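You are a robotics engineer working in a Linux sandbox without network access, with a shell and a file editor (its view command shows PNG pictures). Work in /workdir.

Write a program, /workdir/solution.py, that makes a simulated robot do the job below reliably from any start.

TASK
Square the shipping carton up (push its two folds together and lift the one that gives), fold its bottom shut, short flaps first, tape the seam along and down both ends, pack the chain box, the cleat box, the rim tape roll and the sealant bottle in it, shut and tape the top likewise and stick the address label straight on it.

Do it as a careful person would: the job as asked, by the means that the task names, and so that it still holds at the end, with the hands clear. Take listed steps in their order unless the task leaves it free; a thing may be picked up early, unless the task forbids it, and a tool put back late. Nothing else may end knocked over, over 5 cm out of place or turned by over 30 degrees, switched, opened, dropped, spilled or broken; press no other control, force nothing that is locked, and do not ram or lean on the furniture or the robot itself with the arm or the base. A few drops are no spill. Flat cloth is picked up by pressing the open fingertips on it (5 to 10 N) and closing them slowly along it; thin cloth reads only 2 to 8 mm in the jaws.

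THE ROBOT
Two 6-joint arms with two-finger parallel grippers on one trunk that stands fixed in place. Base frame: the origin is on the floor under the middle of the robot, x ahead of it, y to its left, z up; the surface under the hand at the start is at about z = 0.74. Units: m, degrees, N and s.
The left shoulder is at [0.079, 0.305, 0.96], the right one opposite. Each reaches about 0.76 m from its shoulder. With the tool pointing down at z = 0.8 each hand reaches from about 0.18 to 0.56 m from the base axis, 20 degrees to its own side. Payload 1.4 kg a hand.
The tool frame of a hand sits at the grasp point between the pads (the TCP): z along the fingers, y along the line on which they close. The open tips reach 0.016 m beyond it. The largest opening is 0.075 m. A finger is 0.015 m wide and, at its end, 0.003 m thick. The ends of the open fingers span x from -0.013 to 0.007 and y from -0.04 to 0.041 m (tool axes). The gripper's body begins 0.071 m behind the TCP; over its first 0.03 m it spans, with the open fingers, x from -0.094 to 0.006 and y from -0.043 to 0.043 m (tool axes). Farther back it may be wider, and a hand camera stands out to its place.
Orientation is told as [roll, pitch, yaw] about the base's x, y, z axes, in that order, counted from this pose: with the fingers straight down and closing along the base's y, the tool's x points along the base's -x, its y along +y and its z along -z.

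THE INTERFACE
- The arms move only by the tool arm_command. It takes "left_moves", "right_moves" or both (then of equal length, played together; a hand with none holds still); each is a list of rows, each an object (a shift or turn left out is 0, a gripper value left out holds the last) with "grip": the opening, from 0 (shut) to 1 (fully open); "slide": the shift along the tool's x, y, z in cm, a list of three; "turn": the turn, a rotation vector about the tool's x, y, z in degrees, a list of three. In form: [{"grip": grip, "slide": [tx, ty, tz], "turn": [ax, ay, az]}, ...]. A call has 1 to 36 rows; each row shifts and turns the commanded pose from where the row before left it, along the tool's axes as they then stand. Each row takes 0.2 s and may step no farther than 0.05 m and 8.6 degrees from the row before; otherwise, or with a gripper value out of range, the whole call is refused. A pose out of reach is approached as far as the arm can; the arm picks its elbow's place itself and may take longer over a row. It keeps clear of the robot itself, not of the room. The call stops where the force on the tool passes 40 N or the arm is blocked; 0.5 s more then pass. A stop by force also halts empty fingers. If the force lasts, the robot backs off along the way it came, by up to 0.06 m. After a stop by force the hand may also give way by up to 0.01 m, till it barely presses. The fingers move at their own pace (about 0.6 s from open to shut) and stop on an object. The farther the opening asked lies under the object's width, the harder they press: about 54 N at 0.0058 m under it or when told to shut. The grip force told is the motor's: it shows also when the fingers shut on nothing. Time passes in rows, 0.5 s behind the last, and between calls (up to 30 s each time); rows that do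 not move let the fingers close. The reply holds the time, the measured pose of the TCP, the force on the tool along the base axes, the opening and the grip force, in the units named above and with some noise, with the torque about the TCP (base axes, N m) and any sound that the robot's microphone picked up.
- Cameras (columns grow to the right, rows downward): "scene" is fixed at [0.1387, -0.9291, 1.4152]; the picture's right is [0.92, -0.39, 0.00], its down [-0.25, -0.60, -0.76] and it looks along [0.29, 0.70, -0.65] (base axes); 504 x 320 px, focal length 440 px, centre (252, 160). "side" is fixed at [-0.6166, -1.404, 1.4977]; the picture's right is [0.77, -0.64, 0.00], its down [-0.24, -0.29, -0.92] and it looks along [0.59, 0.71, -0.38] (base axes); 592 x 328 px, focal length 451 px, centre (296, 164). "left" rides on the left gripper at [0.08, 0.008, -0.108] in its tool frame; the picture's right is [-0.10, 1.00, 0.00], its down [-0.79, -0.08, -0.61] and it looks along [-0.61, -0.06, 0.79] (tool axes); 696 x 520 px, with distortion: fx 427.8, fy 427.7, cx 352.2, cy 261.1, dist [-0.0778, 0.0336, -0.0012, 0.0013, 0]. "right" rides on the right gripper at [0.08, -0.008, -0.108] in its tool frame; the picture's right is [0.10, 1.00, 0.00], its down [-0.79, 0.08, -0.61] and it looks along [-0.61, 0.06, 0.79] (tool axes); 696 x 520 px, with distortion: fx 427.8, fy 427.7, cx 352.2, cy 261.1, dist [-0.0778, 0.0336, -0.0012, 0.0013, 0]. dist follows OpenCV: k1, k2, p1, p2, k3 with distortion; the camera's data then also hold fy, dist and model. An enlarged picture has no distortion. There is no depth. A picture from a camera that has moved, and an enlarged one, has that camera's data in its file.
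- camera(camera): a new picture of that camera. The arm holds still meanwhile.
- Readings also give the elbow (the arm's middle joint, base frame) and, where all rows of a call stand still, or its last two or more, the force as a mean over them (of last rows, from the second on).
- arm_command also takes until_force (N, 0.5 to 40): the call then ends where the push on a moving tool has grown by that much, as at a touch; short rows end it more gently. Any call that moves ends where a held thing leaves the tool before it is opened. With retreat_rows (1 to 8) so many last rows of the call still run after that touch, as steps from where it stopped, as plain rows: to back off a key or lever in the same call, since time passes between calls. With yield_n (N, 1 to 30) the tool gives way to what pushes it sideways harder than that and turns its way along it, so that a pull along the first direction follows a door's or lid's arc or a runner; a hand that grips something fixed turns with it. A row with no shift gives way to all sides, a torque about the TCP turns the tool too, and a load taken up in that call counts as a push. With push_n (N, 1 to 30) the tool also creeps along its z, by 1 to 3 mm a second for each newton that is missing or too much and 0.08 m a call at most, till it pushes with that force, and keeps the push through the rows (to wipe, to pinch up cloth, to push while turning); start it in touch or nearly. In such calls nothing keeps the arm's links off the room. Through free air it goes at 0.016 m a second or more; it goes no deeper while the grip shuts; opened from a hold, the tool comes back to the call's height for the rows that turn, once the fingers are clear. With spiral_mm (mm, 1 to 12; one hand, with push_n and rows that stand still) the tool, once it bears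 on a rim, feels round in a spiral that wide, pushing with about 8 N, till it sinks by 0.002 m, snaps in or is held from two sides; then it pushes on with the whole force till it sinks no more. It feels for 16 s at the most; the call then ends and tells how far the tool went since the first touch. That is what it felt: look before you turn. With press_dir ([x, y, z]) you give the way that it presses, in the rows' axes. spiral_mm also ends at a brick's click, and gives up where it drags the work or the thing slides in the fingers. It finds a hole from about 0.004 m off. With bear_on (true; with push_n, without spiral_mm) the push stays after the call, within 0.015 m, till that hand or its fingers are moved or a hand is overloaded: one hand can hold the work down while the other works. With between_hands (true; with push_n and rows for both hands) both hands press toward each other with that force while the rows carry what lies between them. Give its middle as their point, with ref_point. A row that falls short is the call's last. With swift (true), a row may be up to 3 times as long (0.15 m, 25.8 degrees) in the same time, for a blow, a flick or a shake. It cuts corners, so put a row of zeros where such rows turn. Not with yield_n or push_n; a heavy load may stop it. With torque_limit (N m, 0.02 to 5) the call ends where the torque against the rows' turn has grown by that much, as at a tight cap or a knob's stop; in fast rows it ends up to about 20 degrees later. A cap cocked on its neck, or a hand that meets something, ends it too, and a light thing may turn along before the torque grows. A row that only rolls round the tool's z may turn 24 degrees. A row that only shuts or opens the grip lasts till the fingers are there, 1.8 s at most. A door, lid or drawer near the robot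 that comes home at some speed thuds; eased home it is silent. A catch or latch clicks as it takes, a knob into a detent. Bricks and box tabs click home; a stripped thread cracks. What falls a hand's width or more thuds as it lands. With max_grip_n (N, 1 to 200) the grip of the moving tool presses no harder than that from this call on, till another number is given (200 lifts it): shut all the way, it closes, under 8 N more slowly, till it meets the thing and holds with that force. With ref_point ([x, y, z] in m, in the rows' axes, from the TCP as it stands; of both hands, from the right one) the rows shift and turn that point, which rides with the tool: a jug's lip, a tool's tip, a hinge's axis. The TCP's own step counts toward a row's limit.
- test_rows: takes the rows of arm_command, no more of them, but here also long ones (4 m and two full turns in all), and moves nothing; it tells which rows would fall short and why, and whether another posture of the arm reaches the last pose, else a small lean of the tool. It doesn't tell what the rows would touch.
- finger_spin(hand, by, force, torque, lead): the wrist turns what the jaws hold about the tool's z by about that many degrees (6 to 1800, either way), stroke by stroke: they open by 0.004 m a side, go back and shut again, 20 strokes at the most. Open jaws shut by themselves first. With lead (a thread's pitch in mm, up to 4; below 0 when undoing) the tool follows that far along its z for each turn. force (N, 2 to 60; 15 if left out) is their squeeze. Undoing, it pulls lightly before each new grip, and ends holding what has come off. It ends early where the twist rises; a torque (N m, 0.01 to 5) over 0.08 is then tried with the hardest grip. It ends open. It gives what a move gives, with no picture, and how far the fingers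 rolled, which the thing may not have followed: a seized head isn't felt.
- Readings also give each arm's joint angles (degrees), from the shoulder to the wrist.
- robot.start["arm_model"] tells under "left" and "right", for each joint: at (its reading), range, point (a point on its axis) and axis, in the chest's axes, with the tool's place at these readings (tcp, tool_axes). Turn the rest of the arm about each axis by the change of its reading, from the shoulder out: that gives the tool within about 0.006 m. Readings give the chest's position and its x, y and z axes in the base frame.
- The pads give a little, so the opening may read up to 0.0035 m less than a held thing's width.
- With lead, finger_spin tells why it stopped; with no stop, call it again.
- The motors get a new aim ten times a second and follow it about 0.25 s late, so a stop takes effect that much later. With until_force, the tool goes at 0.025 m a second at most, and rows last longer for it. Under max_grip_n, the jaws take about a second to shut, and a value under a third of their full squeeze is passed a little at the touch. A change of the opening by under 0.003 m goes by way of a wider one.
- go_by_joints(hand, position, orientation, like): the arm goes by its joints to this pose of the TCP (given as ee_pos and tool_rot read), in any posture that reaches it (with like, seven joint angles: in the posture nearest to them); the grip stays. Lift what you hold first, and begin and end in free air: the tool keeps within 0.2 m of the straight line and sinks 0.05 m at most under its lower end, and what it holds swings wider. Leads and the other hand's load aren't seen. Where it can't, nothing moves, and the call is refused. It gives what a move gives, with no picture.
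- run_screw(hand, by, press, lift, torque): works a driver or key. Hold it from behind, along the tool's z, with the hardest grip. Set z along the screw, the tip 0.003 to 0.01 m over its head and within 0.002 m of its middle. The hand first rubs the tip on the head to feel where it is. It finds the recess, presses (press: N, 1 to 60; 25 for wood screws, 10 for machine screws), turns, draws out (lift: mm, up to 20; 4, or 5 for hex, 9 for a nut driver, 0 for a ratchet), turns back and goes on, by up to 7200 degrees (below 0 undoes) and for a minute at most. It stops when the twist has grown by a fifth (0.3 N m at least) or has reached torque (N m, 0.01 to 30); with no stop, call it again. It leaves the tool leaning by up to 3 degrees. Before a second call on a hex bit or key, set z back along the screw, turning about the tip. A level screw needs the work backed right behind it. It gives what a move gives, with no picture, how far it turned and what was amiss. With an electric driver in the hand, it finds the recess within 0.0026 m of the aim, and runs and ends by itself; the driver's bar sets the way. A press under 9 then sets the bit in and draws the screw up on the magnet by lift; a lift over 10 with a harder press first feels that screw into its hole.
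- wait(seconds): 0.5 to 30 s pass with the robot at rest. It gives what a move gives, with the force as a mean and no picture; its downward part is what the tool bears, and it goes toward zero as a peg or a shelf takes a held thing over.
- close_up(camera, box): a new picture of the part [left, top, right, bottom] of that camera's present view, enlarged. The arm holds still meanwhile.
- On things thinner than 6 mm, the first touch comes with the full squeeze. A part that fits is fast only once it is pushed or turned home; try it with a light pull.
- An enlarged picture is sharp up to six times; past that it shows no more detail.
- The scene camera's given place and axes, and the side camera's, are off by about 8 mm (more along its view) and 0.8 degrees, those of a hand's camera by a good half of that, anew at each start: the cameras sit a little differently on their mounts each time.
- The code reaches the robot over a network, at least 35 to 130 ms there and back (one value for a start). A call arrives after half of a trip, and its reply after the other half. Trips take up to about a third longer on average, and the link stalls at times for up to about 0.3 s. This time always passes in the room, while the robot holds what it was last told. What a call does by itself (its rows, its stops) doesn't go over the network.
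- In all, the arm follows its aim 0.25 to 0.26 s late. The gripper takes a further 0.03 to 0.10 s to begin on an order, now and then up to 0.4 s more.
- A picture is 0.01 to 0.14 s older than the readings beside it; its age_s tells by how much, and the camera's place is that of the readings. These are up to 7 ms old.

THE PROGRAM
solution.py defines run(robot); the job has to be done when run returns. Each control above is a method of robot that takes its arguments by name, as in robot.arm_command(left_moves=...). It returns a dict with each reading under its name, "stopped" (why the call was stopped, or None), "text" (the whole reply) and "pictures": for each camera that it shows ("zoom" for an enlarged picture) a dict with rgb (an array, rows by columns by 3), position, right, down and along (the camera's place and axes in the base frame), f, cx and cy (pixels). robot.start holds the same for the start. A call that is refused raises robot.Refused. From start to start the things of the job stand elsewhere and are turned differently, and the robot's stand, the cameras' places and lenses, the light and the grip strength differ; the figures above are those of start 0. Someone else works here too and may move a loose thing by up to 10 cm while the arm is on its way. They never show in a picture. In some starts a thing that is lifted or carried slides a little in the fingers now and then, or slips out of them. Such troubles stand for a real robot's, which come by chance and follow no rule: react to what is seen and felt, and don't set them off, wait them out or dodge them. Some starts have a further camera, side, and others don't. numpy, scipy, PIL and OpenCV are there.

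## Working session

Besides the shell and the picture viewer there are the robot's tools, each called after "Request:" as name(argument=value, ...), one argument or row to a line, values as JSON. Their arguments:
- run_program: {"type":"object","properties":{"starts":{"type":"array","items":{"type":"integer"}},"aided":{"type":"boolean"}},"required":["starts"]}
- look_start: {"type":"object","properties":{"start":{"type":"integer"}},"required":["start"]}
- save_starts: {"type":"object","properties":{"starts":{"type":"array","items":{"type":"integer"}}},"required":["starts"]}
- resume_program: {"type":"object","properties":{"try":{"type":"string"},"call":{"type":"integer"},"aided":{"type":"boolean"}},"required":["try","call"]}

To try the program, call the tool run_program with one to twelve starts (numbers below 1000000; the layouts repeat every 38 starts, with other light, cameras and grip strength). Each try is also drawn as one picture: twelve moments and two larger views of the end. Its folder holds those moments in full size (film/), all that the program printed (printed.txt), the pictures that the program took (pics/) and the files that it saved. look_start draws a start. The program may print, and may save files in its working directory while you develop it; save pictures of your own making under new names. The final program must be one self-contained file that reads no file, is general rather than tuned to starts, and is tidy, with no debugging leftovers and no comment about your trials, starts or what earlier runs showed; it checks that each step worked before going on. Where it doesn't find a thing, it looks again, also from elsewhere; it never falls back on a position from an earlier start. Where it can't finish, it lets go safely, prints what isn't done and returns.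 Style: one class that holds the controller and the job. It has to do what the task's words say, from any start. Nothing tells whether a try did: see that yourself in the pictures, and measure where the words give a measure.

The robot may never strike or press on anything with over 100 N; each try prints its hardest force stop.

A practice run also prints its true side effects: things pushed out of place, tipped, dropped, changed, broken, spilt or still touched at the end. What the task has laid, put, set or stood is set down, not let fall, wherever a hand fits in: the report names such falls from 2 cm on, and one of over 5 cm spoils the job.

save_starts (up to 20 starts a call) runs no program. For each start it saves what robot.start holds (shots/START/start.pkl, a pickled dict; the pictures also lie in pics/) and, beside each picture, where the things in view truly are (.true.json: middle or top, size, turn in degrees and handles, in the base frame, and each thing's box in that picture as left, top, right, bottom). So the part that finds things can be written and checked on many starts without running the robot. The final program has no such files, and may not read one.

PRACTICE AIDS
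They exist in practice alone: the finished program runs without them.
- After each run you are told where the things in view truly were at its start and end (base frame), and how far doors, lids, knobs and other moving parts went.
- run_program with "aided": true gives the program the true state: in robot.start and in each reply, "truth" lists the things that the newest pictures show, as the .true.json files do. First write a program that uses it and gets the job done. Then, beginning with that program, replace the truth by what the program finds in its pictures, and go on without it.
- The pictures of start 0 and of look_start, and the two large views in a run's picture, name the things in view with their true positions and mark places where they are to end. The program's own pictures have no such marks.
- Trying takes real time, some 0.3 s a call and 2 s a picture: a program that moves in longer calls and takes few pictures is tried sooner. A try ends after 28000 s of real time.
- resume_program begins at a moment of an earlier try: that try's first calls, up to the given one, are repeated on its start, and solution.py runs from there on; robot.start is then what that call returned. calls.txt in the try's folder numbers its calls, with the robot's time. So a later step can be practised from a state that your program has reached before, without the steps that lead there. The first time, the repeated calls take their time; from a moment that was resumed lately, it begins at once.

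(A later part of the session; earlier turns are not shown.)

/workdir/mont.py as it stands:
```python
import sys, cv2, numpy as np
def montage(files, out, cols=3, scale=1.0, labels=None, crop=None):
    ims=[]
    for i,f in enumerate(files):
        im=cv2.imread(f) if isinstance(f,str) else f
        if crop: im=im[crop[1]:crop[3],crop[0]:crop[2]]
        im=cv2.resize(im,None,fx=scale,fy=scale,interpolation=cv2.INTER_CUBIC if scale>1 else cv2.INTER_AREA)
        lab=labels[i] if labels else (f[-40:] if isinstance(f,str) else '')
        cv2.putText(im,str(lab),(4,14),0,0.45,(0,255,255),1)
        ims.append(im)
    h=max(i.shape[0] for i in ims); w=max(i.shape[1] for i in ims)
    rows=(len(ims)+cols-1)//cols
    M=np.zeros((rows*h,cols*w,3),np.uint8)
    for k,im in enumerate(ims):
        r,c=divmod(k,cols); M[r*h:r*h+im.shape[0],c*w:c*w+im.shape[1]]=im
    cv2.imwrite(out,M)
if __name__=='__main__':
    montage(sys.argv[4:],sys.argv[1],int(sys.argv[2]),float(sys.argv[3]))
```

Request:
run_program(
  starts=[0],
)

```text
start 0: the program ran to its end; ended at 0 s after 6 calls; force stops 0; side effects: none; picture: runs/004_start0/film.png
truly, at the start (base frame, m): shipping carton middle [0.452, -0.319, 0.742], turned -104.0 degrees; chain box middle [0.338, 0.083, 0.754], turned 1.0 degrees; shipping carton inside top [0.406, -0.308, 0.818], turned -104.0 degrees; cleat box middle [0.307, -0.014, 0.753], turned 8.0 degrees; rim tape roll middle [0.496, -0.105, 0.753], turned -106.0 degrees; sealant bottle middle [0.311, -0.169, 0.777], turned 27.0 degrees; address label middle [0.527, 0.068, 0.815], turned -111.0 degrees; shipping carton front bottom flap middle [0.363, -0.297, 0.742], turned to 0.0 degrees (shut 90.0, open 0.0); shipping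 carton left bottom flap middle [0.374, -0.269, 0.748], turned to 0.0 degrees (shut 90.0, open 0.0); shipping carton back bottom flap middle [0.328, -0.443, 0.751], turned to 0.0 degrees (shut 90.0, open 0.0); pad pin middle [0.415, 0.249, 0.766], turned 14.0 degrees; shipping carton right bottom flap middle [0.325, -0.473, 0.744], turned to -0.0 degrees (shut 90.0, open 0.0); shipping carton left wall middle [0.459, -0.289, 0.748], turned to 2.0 degrees (shut 90.0, open 0.0); shipping carton back wall middle [0.417, -0.464, 0.751], turned to 178.0 degrees (shut 90.0, open 0.0); pin board middle [0.45, 0.245, 0.754], turned -90.0 degrees; pad board middle [0.45, 0.515, 0.752], turned -90.0 degrees
truly, at the end (base frame, m): shipping carton middle [0.452, -0.319, 0.742], turned -104.0 degrees; chain box middle [0.338, 0.083, 0.754], turned 1.0 degrees; shipping carton inside top [0.406, -0.308, 0.818], turned -104.0 degrees; cleat box middle [0.307, -0.014, 0.753], turned 8.0 degrees; rim tape roll middle [0.496, -0.105, 0.753], turned -106.0 degrees; sealant bottle middle [0.311, -0.169, 0.777], turned 27.0 degrees; address label middle [0.527, 0.068, 0.815], turned -111.0 degrees; shipping carton front bottom flap middle [0.363, -0.297, 0.742], turned to 0.0 degrees (shut 90.0, open 0.0); shipping carton left bottom flap middle [0.374, -0.269, 0.748], turned to 0.0 degrees (shut 90.0, open 0.0); shipping carton back bottom flap middle [0.328, -0.443, 0.751], turned to 0.0 degrees (shut 90.0, open 0.0); pad pin middle [0.415, 0.249, 0.766], turned 14.0 degrees; shipping carton right bottom flap middle [0.325, -0.473, 0.744], turned to -0.0 degrees (shut 90.0, open 0.0); shipping carton left wall middle [0.459, -0.289, 0.748], turned to 2.0 degrees (shut 90.0, open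 0.0); shipping carton back wall middle [0.417, -0.464, 0.751], turned to 178.0 degrees (shut 90.0, open 0.0); pin board middle [0.45, 0.245, 0.754], turned -90.0 degrees; pad board middle [0.45, 0.515, 0.752], turned -90.0 degrees
truly, parts that move: shipping carton front bottom flap turns from 90 (shut) to 0 (open) degrees: 0 at the start, 0 to 0 on the way, 0 at the end; shipping carton left bottom flap turns from 90 (shut) to 0 (open) degrees: 0 at the start, 0 to 0 on the way, 0 at the end; shipping carton back bottom flap turns from 90 (shut) to 0 (open) degrees: 0 at the start, 0 to 0 on the way, 0 at the end; shipping carton right bottom flap turns from 90 (shut) to 0 (open) degrees: -0 at the start, -0 to -0 on the way, -0 at the end; shipping carton left wall turns from 90 (shut) to 0 (open) degrees: 2 at the start, 2 to 2 on the way, 2 at the end; shipping carton back wall turns from 90 (shut) to 0 (open) degrees: 178 at the start, 178 to 178 on the way, 178 at the end
```

```bash
cd /workdir; python3 mont.py tmp/m.png 2 1.2 $(ls runs/004_start0/pics/*zoom*.png); python3 - <<'EOF'
import json,glob
seen=set()
for s in range(38):
    for f in glob.glob(f'/workdir/shots/{s}/pics/*.true.json'):
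        for t in json.load(open(f))['things']:
            if t['name'] in ('shipping carton left top flap','shipping carton right wall','shipping carton front top flap','label feeder','shipping carton back top flap') and s in (10,23,26,37,36) and (s,t['name']) not in seen:
                seen.add((s,t['name'])); print(s,t)
for t in json.load(open('/workdir/shots/37/pics/000_scene.true.json'))['things']: print(t)
EOF
```

```text
10 {'name': 'label feeder', 'centre': [0.566, 0.11, 0.777], 'size': [0.12, 0.118, 0.075], 'yaw': -90.0, 'tilt': 0, 'foot_top_z': [0.74, 0.815], 'box': [291, 155, 336, 188]}
23 {'name': 'shipping carton right wall', 'centre': [0.465, -0.295, 0.744], 'moves': 'turns', 'axis': [-1.0, 0.0, 0.0], 'pivot': [0.465, -0.22, 0.743], 'now': 2.0, 'shut_open': [90.0, 0.0]}
26 {'name': 'shipping carton right wall', 'centre': [0.515, -0.245, 0.744], 'moves': 'turns', 'axis': [-1.0, 0.0, 0.0], 'pivot': [0.515, -0.17, 0.743], 'now': 2.0, 'shut_open': [90.0, 0.0], 'box': [330, 247, 371, 256]}
26 {'name': 'shipping carton left top flap', 'centre': [0.602, -0.035, 0.748], 'handles': [[0.632, -0.035, 0.748]], 'moves': 'turns', 'axis': [0.0, 1.0, -0.03], 'pivot': [0.564, -0.035, 0.748], 'now': 0.0, 'shut_open': [90.0, 0.0], 'box': [302, 201, 349, 218]}
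37 {'name': 'shipping carton right wall', 'centre': [0.515, -0.345, 0.744], 'moves': 'turns', 'axis': [-1.0, 0.0, 0.0], 'pivot': [0.515, -0.27, 0.743], 'now': 2.0, 'shut_open': [90.0, 0.0], 'box': [329, 247, 369, 257]}
37 {'name': 'shipping carton left top flap', 'centre': [0.602, -0.135, 0.748], 'handles': [[0.632, -0.135, 0.748]], 'moves': 'turns', 'axis': [0.0, 1.0, -0.03], 'pivot': [0.564, -0.135, 0.748], 'now': 0.0, 'shut_open': [90.0, 0.0], 'box': [303, 188, 350, 210]}
{'name': 'shipping carton', 'centre': [0.515, -0.165, 0.742], 'size': [0.21, 0.106, 0.004], 'yaw': -90.0, 'tilt': 0, 'foot_top_z': [0.74, 0.743]}
{'name': 'chain box', 'centre': [0.539, 0.225, 0.754], 'size': [0.105, 0.05, 0.028], 'yaw': -13.0, 'tilt': 0, 'foot_top_z': [0.74, 0.768], 'box': [218, 51, 234, 70]}
{'name': 'shipping carton inside', 'top': [0.468, -0.165, 0.818], 'size': [0.198, 0.138], 'yaw': -90.0}
{'name': 'cleat box', 'centre': [0.376, 0.013, 0.753], 'size': [0.07, 0.045, 0.026], 'yaw': -174.0, 'tilt': 0, 'foot_top_z': [0.74, 0.766], 'box': [164, 124, 179, 145]}
{'name': 'rim tape roll', 'centre': [0.598, -0.029, 0.753], 'size': [0.056, 0.056, 0.027], 'yaw': -8.0, 'tilt': 0, 'foot_top_z': [0.74, 0.767], 'box': [264, 106, 288, 130]}
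{'name': 'sealant bottle', 'centre': [0.329, 0.147, 0.777], 'size': [0.036, 0.036, 0.074], 'yaw': -115.0, 'tilt': 0, 'foot_top_z': [0.74, 0.814], 'box': [140, 77, 157, 106]}
{'name': 'address label', 'centre': [0.59, 0.11, 0.815], 'size': [0.076, 0.114, 0.0], 'yaw': -90.0, 'tilt': 0, 'foot_top_z': [0.814, 0.816], 'box': [225, 49, 279, 79]}
{'name': 'shipping carton front bottom flap', 'centre': [0.424, -0.165, 0.742], 'handles': [[0.394, -0.131, 0.742]], 'moves': 'turns', 'axis': [0.0, 1.0, 0.0], 'pivot': [0.462, -0.165, 0.742], 'now': 0.0, 'shut_open': [90.0, 0.0], 'box': [196, 155, 249, 230]}
{'name': 'shipping carton left bottom flap', 'centre': [0.428, -0.135, 0.748], 'handles': [[0.398, -0.159, 0.749]], 'moves': 'turns', 'axis': [0.0, -1.0, 0.03], 'pivot': [0.466, -0.135, 0.748], 'now': 0.0, 'shut_open': [90.0, 0.0], 'box': [197, 145, 251, 203]}
{'name': 'shipping carton back bottom flap', 'centre': [0.424, -0.315, 0.751], 'handles': [[0.394, -0.349, 0.751]], 'moves': 'turns', 'axis': [0.0, -1.0, 0.0], 'pivot': [0.462, -0.315, 0.751], 'now': 0.0, 'shut_open': [90.0, 0.0], 'box': [216, 194, 289, 296]}
{'name': 'shipping carton right bottom flap', 'centre': [0.428, -0.345, 0.744], 'handles': [[0.398, -0.321, 0.744]], 'moves': 'turns', 'axis': [0.0, 1.0, -0.03], 'pivot': [0.466, -0.345, 0.744], 'now': -0.0, 'shut_open': [90.0, 0.0], 'box': [253, 282, 289, 296]}
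{'name': 'shipping carton left wall', 'centre': [0.515, -0.135, 0.748], 'moves': 'turns', 'axis': [-1.0, 0.0, 0.0], 'pivot': [0.515, -0.21, 0.749], 'now': 2.0, 'shut_open': [90.0, 0.0], 'box': [228, 133, 294, 192]}
{'name': 'shipping carton back wall', 'centre': [0.515, -0.315, 0.751], 'moves': 'turns', 'axis': [-1.0, 0.0, 0.0], 'pivot': [0.515, -0.42, 0.749], 'now': 178.0, 'shut_open': [90.0, 0.0], 'box': [249, 179, 342, 283]}
{'name': 'shipping carton right wall', 'centre': [0.515, -0.345, 0.744], 'moves': 'turns', 'axis': [-1.0, 0.0, 0.0], 'pivot': [0.515, -0.27, 0.743], 'now': 2.0, 'shut_open': [90.0, 0.0], 'box': [293, 265, 340, 283]}
{'name': 'pad pin', 'centre': [0.465, 0.348, 0.766], 'size': [0.008, 0.008, 0.05], 'yaw': 14.0, 'tilt': 90, 'foot_top_z': [0.762, 0.77]}
{'name': 'shipping carton left top flap', 'centre': [0.602, -0.135, 0.748], 'handles': [[0.632, -0.135, 0.748]], 'moves': 'turns', 'axis': [0.0, 1.0, -0.03], 'pivot': [0.564, -0.135, 0.748], 'now': 0.0, 'shut_open': [90.0, 0.0], 'box': [268, 125, 325, 178]}
```

View /workdir/tmp/m.png

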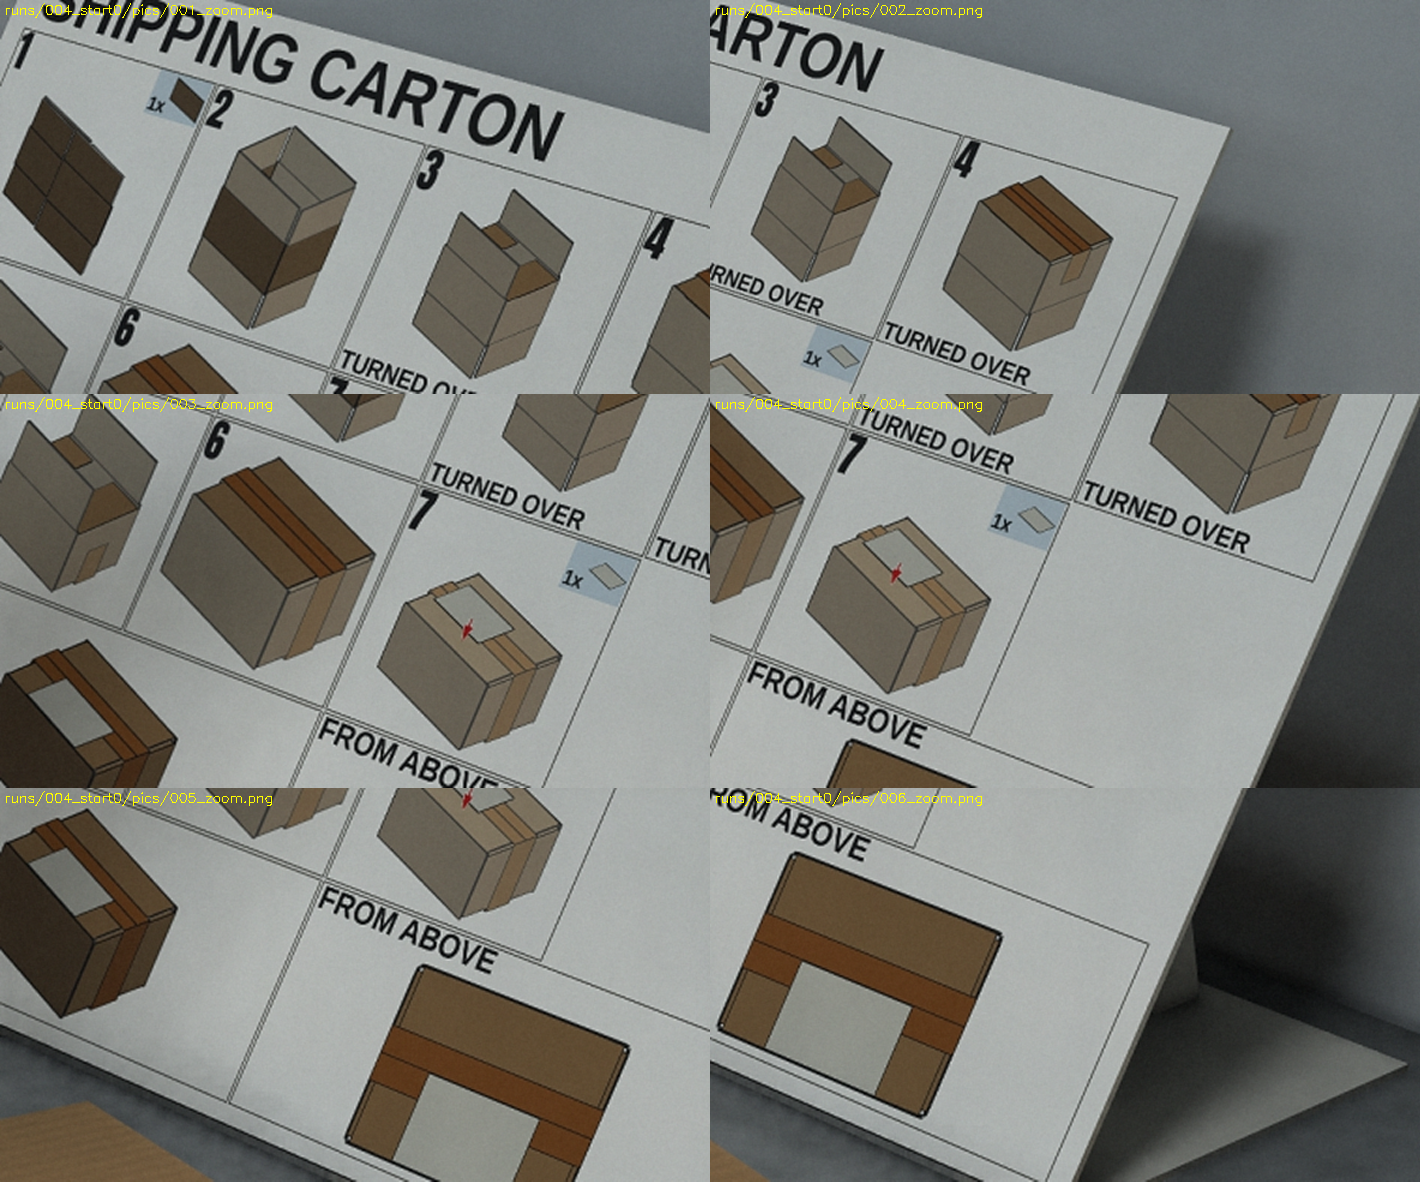

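```bash
cd /workdir
cat > solution.py <<'EOF'
import time, numpy as np
def run(robot):
    def show(tag,r):
        print(tag, r['t'], r['right_ee_pos'], r['right_tool_rot'], r['right_wrist_force'], r['stopped'], list(r.get('pictures',{})), time.time()-t0)
    t0=time.time()
    r=robot.arm_command(right_moves=[{'slide':[0,-3,0]}]*5)
    print(r['text']); print(r.keys())
    show('a',r)
    for i in range(3):
        r=robot.arm_command(right_moves=[{'slide':[0,0,0]}]); show('still',r)
    r=robot.arm_command(right_moves=[{'slide':[-3,0,0]}]*5); show('fwd',r)
    for i in range(3):
        r=robot.arm_command(right_moves=[{'slide':[0,0,0]}]); show('still',r)
    for i in range(6):
        r=robot.arm_command(right_moves=[{'slide':[0,0,-0.3]}]); show('up3mm',r)
    for i in range(6):
        r=robot.arm_command(right_moves=[{'slide':[0,0,0.3]}]); show('down3mm',r)
    r=robot.arm_command(right_moves=[{'slide':[3,0,0]}]*5); show('back',r)
    r=robot.camera(camera='right'); show('cam',r)
    print(r['text'])
    for t in r['truth']: print(t)
    r=robot.test_rows(right_moves=[{'slide':[-40,0,0]}]); print(r)
    r=robot.arm_command(right_moves=[{'slide':[0,-3,0]}]*5); show('right',r)
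    r=robot.camera(camera='right'); show('cam',r)
    for t in r['truth']: print(t)
    r=robot.wait(seconds=20); show('wait',r)
EOF
```

```text
(no output)
```

Request:
run_program(
  starts=[37],
  aided=true,
)

```text
start 37: the program crashed; ended at 18 s after 22 calls; force stops 0; side effects: none; picture: runs/005_start37/film.png
truly, at the start (base frame, m): shipping carton middle [0.515, -0.165, 0.742], turned -90.0 degrees; chain box middle [0.539, 0.225, 0.754], turned -13.0 degrees; shipping carton inside top [0.468, -0.165, 0.818], turned -90.0 degrees; cleat box middle [0.376, 0.013, 0.753], turned -174.0 degrees; rim tape roll middle [0.598, -0.029, 0.753], turned -8.0 degrees; sealant bottle middle [0.329, 0.147, 0.777], turned -115.0 degrees; address label middle [0.59, 0.11, 0.815], turned -90.0 degrees; shipping carton front bottom flap middle [0.424, -0.165, 0.742], turned to 0.0 degrees (shut 90.0, open 0.0); shipping carton left bottom flap middle [0.428, -0.135, 0.748], turned to 0.0 degrees (shut 90.0, open 0.0); shipping carton back bottom flap middle [0.424, -0.315, 0.751], turned to 0.0 degrees (shut 90.0, open 0.0); shipping carton right bottom flap middle [0.428, -0.345, 0.744], turned to -0.0 degrees (shut 90.0, open 0.0); shipping carton left wall middle [0.515, -0.135, 0.748], turned to 2.0 degrees (shut 90.0, open 0.0); shipping carton back wall middle [0.515, -0.315, 0.751], turned to 178.0 degrees (shut 90.0, open 0.0); shipping carton right wall middle [0.515, -0.345, 0.744], turned to 2.0 degrees (shut 90.0, open 0.0); pad pin middle [0.465, 0.348, 0.766], turned 14.0 degrees; shipping carton left top flap middle [0.602, -0.135, 0.748], turned to 0.0 degrees (shut 90.0, open 0.0)
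truly, at the end (base frame, m): shipping carton middle [0.515, -0.165, 0.742], turned -90.0 degrees; chain box middle [0.539, 0.225, 0.754], turned -13.0 degrees; shipping carton inside top [0.468, -0.165, 0.818], turned -90.0 degrees; cleat box middle [0.376, 0.013, 0.753], turned -174.0 degrees; rim tape roll middle [0.598, -0.029, 0.753], turned -8.0 degrees; sealant bottle middle [0.329, 0.147, 0.777], turned -115.0 degrees; address label middle [0.59, 0.11, 0.815], turned -90.0 degrees; shipping carton back bottom flap middle [0.424, -0.315, 0.751], turned to 0.0 degrees (shut 90.0, open 0.0); shipping carton right bottom flap middle [0.428, -0.345, 0.744], turned to -0.0 degrees (shut 90.0, open 0.0); shipping carton back wall middle [0.515, -0.315, 0.751], turned to 178.0 degrees (shut 90.0, open 0.0); shipping carton right wall middle [0.515, -0.345, 0.744], turned to 2.0 degrees (shut 90.0, open 0.0); shipping carton front bottom flap middle [0.424, -0.165, 0.742], turned to 0.0 degrees (shut 90.0, open 0.0); pad pin middle [0.465, 0.348, 0.766], turned 14.0 degrees; shipping carton left bottom flap middle [0.428, -0.135, 0.748], turned to 0.0 degrees (shut 90.0, open 0.0); transport wedge middle [0.535, 0.344, 0.779], turned -90.0 degrees; pin board middle [0.5, 0.345, 0.754], turned -90.0 degrees
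truly, parts that move: shipping carton front bottom flap turns from 90 (shut) to 0 (open) degrees: 0 at the start, 0 to 0 on the way, 0 at the end; shipping carton left bottom flap turns from 90 (shut) to 0 (open) degrees: 0 at the start, 0 to 0 on the way, 0 at the end; shipping carton back bottom flap turns from 90 (shut) to 0 (open) degrees: 0 at the start, 0 to 0 on the way, 0 at the end; shipping carton right bottom flap turns from 90 (shut) to 0 (open) degrees: -0 at the start, -0 to -0 on the way, -0 at the end; shipping carton left wall turns from 90 (shut) to 0 (open) degrees: 2 at the start, 2 to 2 on the way, 2 at the end; shipping carton back wall turns from 90 (shut) to 0 (open) degrees: 178 at the start, 178 to 178 on the way, 178 at the end; shipping carton right wall turns from 90 (shut) to 0 (open) degrees: 2 at the start, 2 to 2 on the way, 2 at the end; shipping carton left top flap turns from 90 (shut) to 0 (open) degrees: 0 at the start, 0 to 0 on the way, 0 at the end
12607097625732
still 3.1 [0.3358, -0.3594, 0.9795] [-0.1, -0.2, -0.2] [-0.1, 0.0, 0.1] None [] 2.100395441055298
still 3.9 [0.3359, -0.3594, 0.9795] [-0.1, -0.2, -0.2] [-0.5, -0.4, -0.7] None [] 2.6977920532226562
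fwd 5.2 [0.4511, -0.3608, 0.976] [-0.3, -1.5, -0.1] [-2.7, 0.1, -0.1] None [] 3.8436496257781982
still 6.0 [0.4514, -0.3606, 0.9763] [-0.1, -1.7, -0.1] [0.8, 0.1, 0.1] None [] 4.487854719161987
still 6.7 [0.4513, -0.3608, 0.9762] [-0.1, -1.6, -0.1] [-0.9, -1.1, -0.5] None [] 4.915147304534912
still 7.5 [0.4513, -0.3608, 0.9761] [-0.1, -1.6, -0.1] [-0.6, 0.0, 0.0] None [] 5.364937782287598
up3mm 8.3 [0.4519, -0.3606, 0.9773] [-0.2, -1.9, -0.1] [-0.2, -0.5, 0.3] None [] 5.876311302185059
up3mm 9.0 [0.4518, -0.3606, 0.9773] [-0.2, -1.9, -0.1] [0.5, -0.1, 0.4] None [] 6.306502819061279
up3mm 9.8 [0.4508, -0.3602, 0.9769] [0.0, -1.6, -0.2] [-0.7, 0.6, -0.2] None [] 6.778422594070435
up3mm 10.5 [0.4499, -0.3601, 0.979] [0.0, -1.9, -0.2] [0.7, -0.7, 0.7] None [] 7.219092607498169
up3mm 11.3 [0.4499, -0.3601, 0.9789] [0.0, -1.9, -0.2] [0.1, -0.3, 0.5] None [] 7.960936069488525
up3mm 12.0 [0.4488, -0.3602, 0.9815] [0.0, -2.1, -0.2] [0.9, 0.1, -0.3] None [] 8.4012610912323
down3mm 12.8 [0.4486, -0.3605, 0.981] [0.0, -2.0, -0.2] [0.6, -0.8, -0.3] None [] 8.844894170761108
down3mm 13.6 [0.446, -0.36, 0.9775] [0.1, -1.2, -0.2] [0.5, 0.3, -0.3] None [] 9.288119554519653
down3mm 14.3 [0.4436, -0.3591, 0.9743] [0.1, -0.5, -0.1] [-1.9, -0.1, -0.8] None [] 9.968417882919312
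down3mm 15.1 [0.4431, -0.3589, 0.9721] [0.1, -0.5, -0.1] [0.4, -0.6, 0.0] None [] 10.399606704711914
down3mm 15.8 [0.4431, -0.3591, 0.9687] [0.1, -0.4, -0.1] [1.0, -0.3, 0.0] None [] 10.918742895126343
down3mm 16.6 [0.4438, -0.3586, 0.9652] [0.1, -0.5, -0.1] [0.3, 0.3, 0.0] None [] 11.527078628540039
back 18.1 [0.2944, -0.3581, 0.9658] [0.0, -0.6, -0.1] [1.3, -0.1, 0.6] None [] 12.584142923355103
Traceback (most recent call last):
  File "solution.py", line 19, in run
    r=robot.camera(camera='right'); show('cam',r)
                                    ~~~~^^^^^^^^^
  File "solution.py", line 4, in show
    print(tag, r['t'], r['right_ee_pos'], r['right_tool_rot'], r['right_wrist_force'], r['stopped'], list(r.get('pictures',{})), time.time()-t0)
               ~^^^^^
KeyError: 't'
```

```bash
cd /workdir; d=$(ls -d runs/* | tail -1); cat $d/printed.txt | cut -c1-260; ls $d/pics
```

```text
t: 1.6
left_ee_pos: [0.311, 0.1251, 0.9776]
left_tool_rot: [0.0, -0.3, 0.1]
left_wrist_force: [-0.6, 0.9, -0.1]
left_ft_torque: [0.01, -0.05, 0.01]
left_grip_width: 0.075
left_grasp_force: 0.1
left_joint angles: [30.7, 15.4, 0.0, 87.6, 76.8, 90.2, 30.9]
left_elbow: [0.1369, 0.254, 1.2151]
right_ee_pos: [0.3358, -0.3596, 0.9796]
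right_tool_rot: [-0.1, -0.2, -0.2]
right_wrist_force: [-1.3, 0.3, 0.8]
right_ft_torque: [-0.03, 0.0, 0.01]
right_grip_width: 0.075
right_grasp_force: 0.1
right_joint angles: [-10.6, 11.4, 0.0, 92.1, 76.3, 90.1, -10.3]
right_elbow: [0.131, -0.3129, 1.219]
right joints allow a turn about the tool's z of: [130.0, -110.0]
chest position: [-0.0001, 0.0001, 0.9599]
chest axes: [[1.0, 0.0, 0.0], [0.0, 1.0, 0.0], [0.0, 0.0, 1.0]]
dict_keys(['stopped', 'text', 't', 'left_ee_pos', 'left_tool_rot', 'left_wrist_force', 'left_ft_torque', 'left_grip_width', 'left_grasp_force', 'left_joint angles', 'left_elbow', 'right_ee_pos', 'right_tool_rot', 'right_wrist_force', 'right_ft_torque', 'right_
a 1.6 [0.3358, -0.3596, 0.9796] [-0.1, -0.2, -0.2] [-1.3, 0.3, 0.8] None [] 1.0568368434906006
still 2.4 [0.3358, -0.3594, 0.9795] [-0.1, -0.2, -0.2] [-0.3, 0.1, -0.1] None [] 1.5512607097625732
still 3.1 [0.3358, -0.3594, 0.9795] [-0.1, -0.2, -0.2] [-0.1, 0.0, 0.1] None [] 2.100395441055298
still 3.9 [0.3359, -0.3594, 0.9795] [-0.1, -0.2, -0.2] [-0.5, -0.4, -0.7] None [] 2.6977920532226562
fwd 5.2 [0.4511, -0.3608, 0.976] [-0.3, -1.5, -0.1] [-2.7, 0.1, -0.1] None [] 3.8436496257781982
still 6.0 [0.4514, -0.3606, 0.9763] [-0.1, -1.7, -0.1] [0.8, 0.1, 0.1] None [] 4.487854719161987
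still 6.7 [0.4513, -0.3608, 0.9762] [-0.1, -1.6, -0.1] [-0.9, -1.1, -0.5] None [] 4.915147304534912
still 7.5 [0.4513, -0.3608, 0.9761] [-0.1, -1.6, -0.1] [-0.6, 0.0, 0.0] None [] 5.364937782287598
up3mm 8.3 [0.4519, -0.3606, 0.9773] [-0.2, -1.9, -0.1] [-0.2, -0.5, 0.3] None [] 5.876311302185059
up3mm 9.0 [0.4518, -0.3606, 0.9773] [-0.2, -1.9, -0.1] [0.5, -0.1, 0.4] None [] 6.306502819061279
up3mm 9.8 [0.4508, -0.3602, 0.9769] [0.0, -1.6, -0.2] [-0.7, 0.6, -0.2] None [] 6.778422594070435
up3mm 10.5 [0.4499, -0.3601, 0.979] [0.0, -1.9, -0.2] [0.7, -0.7, 0.7] None [] 7.219092607498169
up3mm 11.3 [0.4499, -0.3601, 0.9789] [0.0, -1.9, -0.2] [0.1, -0.3, 0.5] None [] 7.960936069488525
up3mm 12.0 [0.4488, -0.3602, 0.9815] [0.0, -2.1, -0.2] [0.9, 0.1, -0.3] None [] 8.4012610912323
down3mm 12.8 [0.4486, -0.3605, 0.981] [0.0, -2.0, -0.2] [0.6, -0.8, -0.3] None [] 8.844894170761108
down3mm 13.6 [0.446, -0.36, 0.9775] [0.1, -1.2, -0.2] [0.5, 0.3, -0.3] None [] 9.288119554519653
down3mm 14.3 [0.4436, -0.3591, 0.9743] [0.1, -0.5, -0.1] [-1.9, -0.1, -0.8] None [] 9.968417882919312
down3mm 15.1 [0.4431, -0.3589, 0.9721] [0.1, -0.5, -0.1] [0.4, -0.6, 0.0] None [] 10.399606704711914
down3mm 15.8 [0.4431, -0.3591, 0.9687] [0.1, -0.4, -0.1] [1.0, -0.3, 0.0] None [] 10.918742895126343
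down3mm 16.6 [0.4438, -0.3586, 0.9652] [0.1, -0.5, -0.1] [0.3, 0.3, 0.0] None [] 11.527078628540039
back 18.1 [0.2944, -0.3581, 0.9658] [0.0, -0.6, -0.1] [1.3, -0.1, 0.6] None [] 12.584142923355103
Traceback (most recent call last):
  File "solution.py", line 19, in run
    r=robot.camera(camera='right'); show('cam',r)
                                    ~~~~^^^^^^^^^
  File "solution.py", line 4, in show
    print(tag, r['t'], r['right_ee_pos'], r['right_tool_rot'], r['right_wrist_force'], r['stopped'], list(r.get('pictures',{})), time.time()-t0)
               ~^^^^^
KeyError: 't'
000_left.json
000_left.png
000_right.json
000_right.png
000_scene.json
000_scene.png
000_side.json
000_side.png
025_right.json
025_right.png
```

```bash
cd /workdir; cat > kin.py <<'EOF'
import numpy as np
from scipy.spatial.transform import Rotation as Rot
R0=np.diag([-1.,1,-1])
def unit(v):
    v=np.asarray(v,float); return v/np.linalg.norm(v)
def rot(axis,deg): return Rot.from_rotvec(unit(axis)*np.radians(deg)).as_matrix()
def rpy2R(rpy): return Rot.from_euler('xyz',rpy,degrees=True).as_matrix()@R0
def R2rpy(R): return Rot.from_matrix(R@R0).as_euler('xyz',degrees=True)
def frame(z,x=None,y=None):
    z=unit(z)
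    if x is not None:
        x=unit(np.asarray(x,float)-z*np.dot(x,z)); y=np.cross(z,x)
    else:
        y=unit(np.asarray(y,float)-z*np.dot(y,z)); x=np.cross(y,z)
    return np.column_stack([x,y,z])
def fk_model(m,q,chest=np.array([0,0,0.96])):
    R=np.eye(3); t=np.zeros(3); pts=[]
    for i in range(7):
        a=np.array(m['axis'][i]); p=np.array(m['point'][i])
        pts.append(R@p+t+chest)
        if not a.any(): continue
        Ri=rot(a,q[i]-m['at'][i]); t=t+R@(p-Ri@p); R=R@Ri
    return R@np.array(m['tcp'])+t+chest, R@np.array(m['tool_axes']).T, pts
L1,L2,L4,L5,OFF=0.264,0.2521,0.074,0.1663,0.044
LO=np.array([-148,-88,2,-88,2,-118.]); HI=np.array([173,118,175,88,178,118.])
def ik(hand,p,R):
    """all analytic solutions (6 joints, degrees)"""
    s=1 if hand=='left' else -1
    base=np.array([0.06,0.3*s,0.96])
    z=R[:,2]; P5=np.asarray(p)-OFF*R[:,0]-L5*z-base
    out=[]
    for back in (0,1):
        az=np.arctan2(P5[1],P5[0])+back*np.pi
        r=np.array([np.cos(az),np.sin(az),0]); n=np.array([-r[1],r[0],0])
        zn=z@n; zin=z-zn*n
        if np.linalg.norm(zin)<1e-6: continue
        d4=zin/np.linalg.norm(zin)
        W=P5-L4*d4; u=W@r-0.02; v=W[2]; D=np.hypot(u,v)
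        if D>L1+L2-1e-6 or D<0.03: continue
        e=np.arccos((D*D-L1*L1-L2*L2)/(2*L1*L2))
        q1=np.arctan2(u,v)-np.arctan2(L2*np.sin(e),L1+L2*np.cos(e))
        pitch=np.arctan2(d4@r,d4[2])
        q3=np.degrees(e)+13.77; q1=np.degrees(q1)
        q4=(np.degrees(pitch)-q1-q3+180)%360-180
        q5=90+s*np.degrees(np.arcsin(zn))
        a5=np.cross(n,d4)
        q6=np.degrees(np.arctan2(np.cross(a5,R[:,0])@z,a5@R[:,0]))*(-s)
        q0=(-s*np.degrees(az)+180)%360-180
        out.append(np.array([q0,q1,q3,q4,q5,q6]))
    return out
def margin(hand,p,R):
    best=(-99,None)
    for q in ik(hand,p,R):
        m=min((q-LO).min(),(HI-q).min(),(q[2]-13.77-15))
        if m>best[0]: best=(m,q)
    return best
if __name__=='__main__':
    import pickle
    s=pickle.load(open('shots/0/start.pkl','rb'))
    rng=np.random.default_rng(0)
    for h in ('left','right'):
        m=s['arm_model'][h]
        for k in range(4):
            q=np.array(m['at'])+(rng.uniform(-30,30,7)*[1,1,0,1,1,1,1] if k else 0)
            p,R,_=fk_model(m,q)
            print(h,np.round(np.delete(q,2),1),np.round(margin(h,p,R)[1],1))
EOF
python3 kin.py
```

```text
left [-13.9   6.4  98.8  74.8  90.6 -13.8] [-13.9   6.5  98.8  74.8  90.6 -13.8]
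left [ -5.7  -7.4  69.8  93.6 115.4  -7.4] [ -5.7  -7.3  69.8  93.6 115.4  -7.4]
left [-1.000e-01  9.100e+00  1.178e+02  4.500e+01  1.120e+02 -4.180e+01] [-1.000e-01  9.100e+00  1.177e+02  4.490e+01  1.120e+02 -4.180e+01]
left [-1.000e-01 -1.300e+01  1.013e+02  6.280e+01  8.600e+01 -4.210e+01] [-1.000e-01 -1.300e+01  1.013e+02  6.280e+01  8.600e+01 -4.210e+01]
right [ -7.2  -2.4 107.5  74.9  90.   -7.5] [ -7.2  -2.4 107.5  74.9  90.   -7.5]
right [-29.8   7.8 114.5  67.9 119.8  21.3] [-29.8   7.8 114.5  67.9 119.8  21.3]
right [  3.9   6.6 100.9  53.  103.2  -6. ] [  3.9   6.6 100.9  53.  103.3  -6. ]
right [-18.6  -3.3 133.6  66.3  94.3 -18.2] [-18.6  -3.2 133.6  66.3  94.3 -18.2]
```

```bash
cd /workdir; cat > lib.py <<'EOF'
import time, pickle, numpy as np
from kin import *
from scipy.spatial.transform import Slerp
np.set_printoptions(precision=4,suppress=True,linewidth=200)
X,Y,Z=np.eye(3)
HANDS=('left','right')
def ang(Ra,Rb): return np.degrees(Rot.from_matrix(Ra.T@Rb).magnitude())
class Dev:
    def __init__(s,robot):
        s.r=robot; s.last=robot.start; s.truth={}; s.t0=time.time(); s.n=0
        s.take(robot.start)
        s.cmd={h:s.meas(h) for h in HANDS}
    def take(s,r):
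        if 't' in r: s.last=r
        for t in r.get('truth',[]): s.truth[t['name'].replace('shipping carton ','')]=t
        s.now={t['name'].replace('shipping carton ',''):t for t in r.get('truth',[])}
        return r
    def call(s,name,**kw):
        s.n+=1
        return s.take(getattr(s.r,name)(**kw))
    def meas(s,h): return np.array(s.last[h+'_ee_pos']),rpy2R(s.last[h+'_tool_rot'])
    def force(s,h): return np.array(s.last[h+'_wrist_force'])
    def cam(s,c): return s.call('camera',camera=c)['pictures'][c]
    def zoom(s,c,box): return s.call('close_up',camera=c,box=[int(b) for b in box])['pictures']['zoom']
    def zoom_at(s,c,p,size=0.5):
        pic=s.r.start['pictures'][c] if c in s.r.start.get('pictures',{}) else s.cam(c)
        d=np.array(p)-pic['position']; z=d@pic['along']; u=pic['cx']+pic['f']*(d@pic['right'])/z; v=pic['cy']+pic['f']*(d@pic['down'])/z
        H,W=pic['rgb'].shape[:2]; w=min(pic['f']*size/z/2,W/2); h=w*H/W
        u=np.clip(u,w,W-w); v=np.clip(v,h,H-h)
        return s.zoom(c,[u-w,v-h,u+w,v+h])
    def joints(s,h,p,R,like=None):
        m,q=margin(h,p,R)
        if q is None or m<0: print('!! unreachable',h,p,m,q)
        kw={}
        if q is not None: kw['like']=[float(a) for a in np.insert(q,2,0)]
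        r=s.call('go_by_joints',hand=h,position=[float(a) for a in p],orientation=[float(a) for a in R2rpy(R)],**kw)
        s.cmd[h]=(np.array(p,float),R); s.log('joints',h); return r
    def log(s,tag,*hands):
        t='[%d %.0fs] %s'%(s.n,s.last['t'],tag)
        for h in hands:
            p,R=s.meas(h)
            t+=' | %s %s e%s a%.1f F%s w%.4f'%(h[0],np.round(p,3),np.round((p-s.cmd[h][0])*1000).astype(int),ang(R,s.cmd[h][1]),np.round(s.force(h)).astype(int),s.last[h+'_grip_width'])
        if s.last.get('stopped'): t+=' STOP '+str(s.last['stopped'])
        for l in s.last['text'].split('\n'):
            if not l.startswith(('t:','left_','right_','chest','left joints','right joints')): t+=' // '+l
        print(t)
    def angles(s):
        t=' '.join('%s=%.0f'%(k.replace(' flap','').replace(' ','_'),v['now']) for k,v in sorted(s.now.items()) if 'now' in v)
        c=s.now.get('shipping carton')
        print('    ',t,c and (c['centre'],c['yaw'],c['tilt']))
    def path(s,tag='path',step=0.03,turn=7,grip=None,**kw):
        """left=/right= lists of (p,R) way points, played together"""
        ways={h:kw.pop(h) for h in HANDS if h in kw}
        grip=grip or {}
        n=len(next(iter(ways.values())))
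        poses={h:[] for h in ways}; cur={h:s.cmd[h] for h in ways}
        for k in range(n):
            tgt={h:(np.array(w[k][0],float),w[k][1] if w[k][1] is not None else cur[h][1]) for h,w in ways.items()}
            m=max(1,*[int(np.ceil(max(np.linalg.norm(tgt[h][0]-cur[h][0])/step,ang(cur[h][1],tgt[h][1])/turn)-1e-6)) for h in ways])
            for h in ways:
                rv=Rot.from_matrix(cur[h][1].T@tgt[h][1]).as_rotvec()
                for i in range(1,m+1):
                    poses[h].append((cur[h][0]+(tgt[h][0]-cur[h][0])*i/m,cur[h][1]@Rot.from_rotvec(rv*i/m).as_matrix()))
                cur[h]=tgt[h]
        for h in ways:
            mm=[margin(h,*q)[0] for q in poses[h]]
            if min(mm)<0: print('!! out of reach',tag,h,np.round(mm))
        N=len(poses[next(iter(ways))])
        for a in range(0,N,36):
            args={}
            for h in ways:
                p,R=s.cmd[h]; rows=[]
                for q,Q in poses[h][a:a+36]:
                    row={'slide':[float(v) for v in R.T@(q-p)*100],'turn':[float(v) for v in np.degrees(Rot.from_matrix(R.T@Q).as_rotvec())]}
                    if h in grip: row['grip']=grip[h]
                    rows.append(row); p,R=q,Q
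                args[h+'_moves']=rows; s.cmd[h]=(p,R)
            r=s.call('arm_command',**args,**kw)
            s.log(tag,*ways)
            if r['stopped']:
                for h in ways: s.cmd[h]=s.meas(h)
                break
        return r
    def go(s,h,p,R=None,tag='go',**kw): return s.path(tag,**{h:[(p,R)]},**kw)
    def by(s,h,d,tag='by',**kw): return s.go(h,s.cmd[h][0]+np.array(d),None,tag,**kw)
    def grip(s,h,g,**kw):
        r=s.call('arm_command',**{h+'_moves':[{'grip':g}]},**kw); s.log('grip',h); return r
def down(yaw=0): return rot(Z,yaw)@R0
EOF
cat > solution.py <<'EOF'
import sys; sys.path.insert(0,'/workdir')
from lib import *
def run(robot):
    d=Dev(robot)
    d.joints('right',[0.30,-0.5,0.96],down(-20)); d.cam('right'); print(list(d.now))
    d.joints('right',[0.40,-0.55,0.90],down(-30)); d.cam('right'); print(list(d.now))
    for t in d.now.values():
        if 'tape' in t['name'] or 'gun' in t['name']: print(t)
    d.joints('right',[0.33,-0.62,0.90],down(0)); d.cam('right'); print(list(d.now))
    d.joints('right',[0.40,-0.50,0.87],down(-80)); d.cam('right'); print(list(d.now))
    d.joints('right',[0.35,-0.25,0.95],down(0))
    d.joints('left',[0.35,0.0,1.0],frame(-Y+0.5*Z*0,x=Z)@rot(Y,35)); d.cam('left')
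    d.zoom_at('scene',[0.38,-0.25,1.02],0.45)
    d.zoom_at('side',[0.38,-0.25,1.02],0.45)
    r=d.call('test_rows',right_moves=[{'slide':[-40,0,0]}]); print(r['text'])
EOF
```

```text
(no output)
```

Request:
run_program(
  starts=[37],
  aided=true,
)

```text
start 37: the program crashed; ended at 6 s after 10 calls; force stops 0; side effects: none; picture: runs/006_start37/film.png
truly, at the start (base frame, m): shipping carton middle [0.515, -0.165, 0.742], turned -90.0 degrees; chain box middle [0.539, 0.225, 0.754], turned -13.0 degrees; shipping carton inside top [0.468, -0.165, 0.818], turned -90.0 degrees; cleat box middle [0.376, 0.013, 0.753], turned -174.0 degrees; rim tape roll middle [0.598, -0.029, 0.753], turned -8.0 degrees; sealant bottle middle [0.329, 0.147, 0.777], turned -115.0 degrees; address label middle [0.59, 0.11, 0.815], turned -90.0 degrees; shipping carton front bottom flap middle [0.424, -0.165, 0.742], turned to 0.0 degrees (shut 90.0, open 0.0); shipping carton left bottom flap middle [0.428, -0.135, 0.748], turned to 0.0 degrees (shut 90.0, open 0.0); shipping carton back bottom flap middle [0.424, -0.315, 0.751], turned to 0.0 degrees (shut 90.0, open 0.0); shipping carton right bottom flap middle [0.428, -0.345, 0.744], turned to -0.0 degrees (shut 90.0, open 0.0); shipping carton left wall middle [0.515, -0.135, 0.748], turned to 2.0 degrees (shut 90.0, open 0.0); shipping carton back wall middle [0.515, -0.315, 0.751], turned to 178.0 degrees (shut 90.0, open 0.0); shipping carton right wall middle [0.515, -0.345, 0.744], turned to 2.0 degrees (shut 90.0, open 0.0); pad pin middle [0.465, 0.348, 0.766], turned 14.0 degrees; shipping carton left top flap middle [0.602, -0.135, 0.748], turned to 0.0 degrees (shut 90.0, open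 0.0)
truly, at the end (base frame, m): shipping carton middle [0.515, -0.165, 0.742], turned -90.0 degrees; chain box middle [0.539, 0.225, 0.754], turned -13.0 degrees; shipping carton inside top [0.468, -0.165, 0.818], turned -90.0 degrees; cleat box middle [0.376, 0.013, 0.753], turned -174.0 degrees; rim tape roll middle [0.598, -0.029, 0.753], turned -8.0 degrees; sealant bottle middle [0.329, 0.147, 0.777], turned -115.0 degrees; address label middle [0.59, 0.11, 0.815], turned -90.0 degrees; shipping carton back bottom flap middle [0.424, -0.315, 0.751], turned to 0.0 degrees (shut 90.0, open 0.0); shipping carton front bottom flap middle [0.424, -0.165, 0.742], turned to 0.0 degrees (shut 90.0, open 0.0); shipping carton right bottom flap middle [0.428, -0.345, 0.744], turned to -0.0 degrees (shut 90.0, open 0.0); shipping carton left bottom flap middle [0.428, -0.135, 0.748], turned to 0.0 degrees (shut 90.0, open 0.0); shipping carton back wall middle [0.515, -0.315, 0.751], turned to 178.0 degrees (shut 90.0, open 0.0); shipping carton right wall middle [0.515, -0.345, 0.744], turned to 2.0 degrees (shut 90.0, open 0.0); shipping carton left wall middle [0.515, -0.135, 0.748], turned to 2.0 degrees (shut 90.0, open 0.0); shipping carton back top flap middle [0.606, -0.315, 0.751], turned to 0.0 degrees (shut 90.0, open 0.0); pad pin middle [0.465, 0.348, 0.766], turned 14.0 degrees
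truly, parts that move: shipping carton front bottom flap turns from 90 (shut) to 0 (open) degrees: 0 at the start, 0 to 0 on the way, 0 at the end; shipping carton left bottom flap turns from 90 (shut) to 0 (open) degrees: 0 at the start, 0 to 0 on the way, 0 at the end; shipping carton back bottom flap turns from 90 (shut) to 0 (open) degrees: 0 at the start, 0 to 0 on the way, 0 at the end; shipping carton right bottom flap turns from 90 (shut) to 0 (open) degrees: -0 at the start, -0 to -0 on the way, -0 at the end; shipping carton left wall turns from 90 (shut) to 0 (open) degrees: 2 at the start, 2 to 2 on the way, 2 at the end; shipping carton back wall turns from 90 (shut) to 0 (open) degrees: 178 at the start, 178 to 178 on the way, 178 at the end; shipping carton right wall turns from 90 (shut) to 0 (open) degrees: 2 at the start, 2 to 2 on the way, 2 at the end; shipping carton left top flap turns from 90 (shut) to 0 (open) degrees: 0 at the start, 0 to 0 on the way, 0 at the end
 'label feeder']
[3 3s] joints | r [ 0.4   -0.551  0.899] e[ 0 -1 -1] a0.4 F[-2  1 -1] w0.0750
['shipping carton', 'chain box', 'inside', 'cleat box', 'rim tape roll', 'sealant bottle', 'address label', 'red tape gun', 'right bottom flap', 'back bottom flap', 'right wall', 'back wall', 'right top flap', 'pad pin', 'back top flap', 'transport wedge']
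{'name': 'rim tape roll', 'centre': [0.598, -0.029, 0.753], 'size': [0.056, 0.056, 0.027], 'yaw': -8.0, 'tilt': 0, 'foot_top_z': [0.74, 0.767]}
{'name': 'red tape gun', 'centre': [0.509, -0.576, 0.769], 'size': [0.307, 0.125, 0.058], 'yaw': 10.0, 'tilt': 0, 'foot_top_z': [0.74, 0.798], 'handles': [[0.42, -0.609, 0.769]]}
[5 4s] joints | r [ 0.33  -0.62   0.899] e[ 0 -1 -1] a0.2 F[1 0 0] w0.0750
['shipping carton', 'chain box', 'inside', 'cleat box', 'rim tape roll', 'sealant bottle', 'address label', 'red tape gun', 'right bottom flap', 'pad pin', 'back bottom flap', 'right wall', 'transport wedge', 'pin board', 'label feeder', 'left bottom flap']
[7 5s] joints | r [ 0.399 -0.5    0.868] e[-1  0 -2] a0.5 F[0 0 0] w0.0750
['shipping carton', 'chain box', 'inside', 'cleat box', 'rim tape roll', 'sealant bottle', 'address label', 'red tape gun', 'right bottom flap', 'back bottom flap', 'right wall', 'back wall', 'right top flap', 'back top flap', 'pad pin', 'front bottom flap']
[9 6s] joints | r [ 0.352 -0.25   0.948] e[ 2  0 -2] a0.3 F[1 0 1] w0.0750
!! unreachable left [0.35, 0.0, 1.0] -59.5657017820962 [  33.095    67.8108  117.7023 -147.5657   46.6654 -138.6512]
Traceback (most recent call last):
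  File "solution.py", line 12, in run
    d.joints('left',[0.35,0.0,1.0],frame(-Y+0.5*Z*0,x=Z)@rot(Y,35)); d.cam('left')
    ~~~~~~~~^^^^^^^^^^^^^^^^^^^^^^^^^^^^^^^^^^^^^^^^^^^^^^^^^^^^^^^
  File "/workdir/lib.py", line 36, in joints
    r=s.call('go_by_joints',hand=h,position=[float(a) for a in p],orientation=[float(a) for a in R2rpy(R)],**kw)
  File "/workdir/lib.py", line 20, in call
    return s.take(getattr(s.r,name)(**kw))
                  ~~~~~~~~~~~~~~~~~^^^^^^
Refused: it found no way there; nothing moved
```

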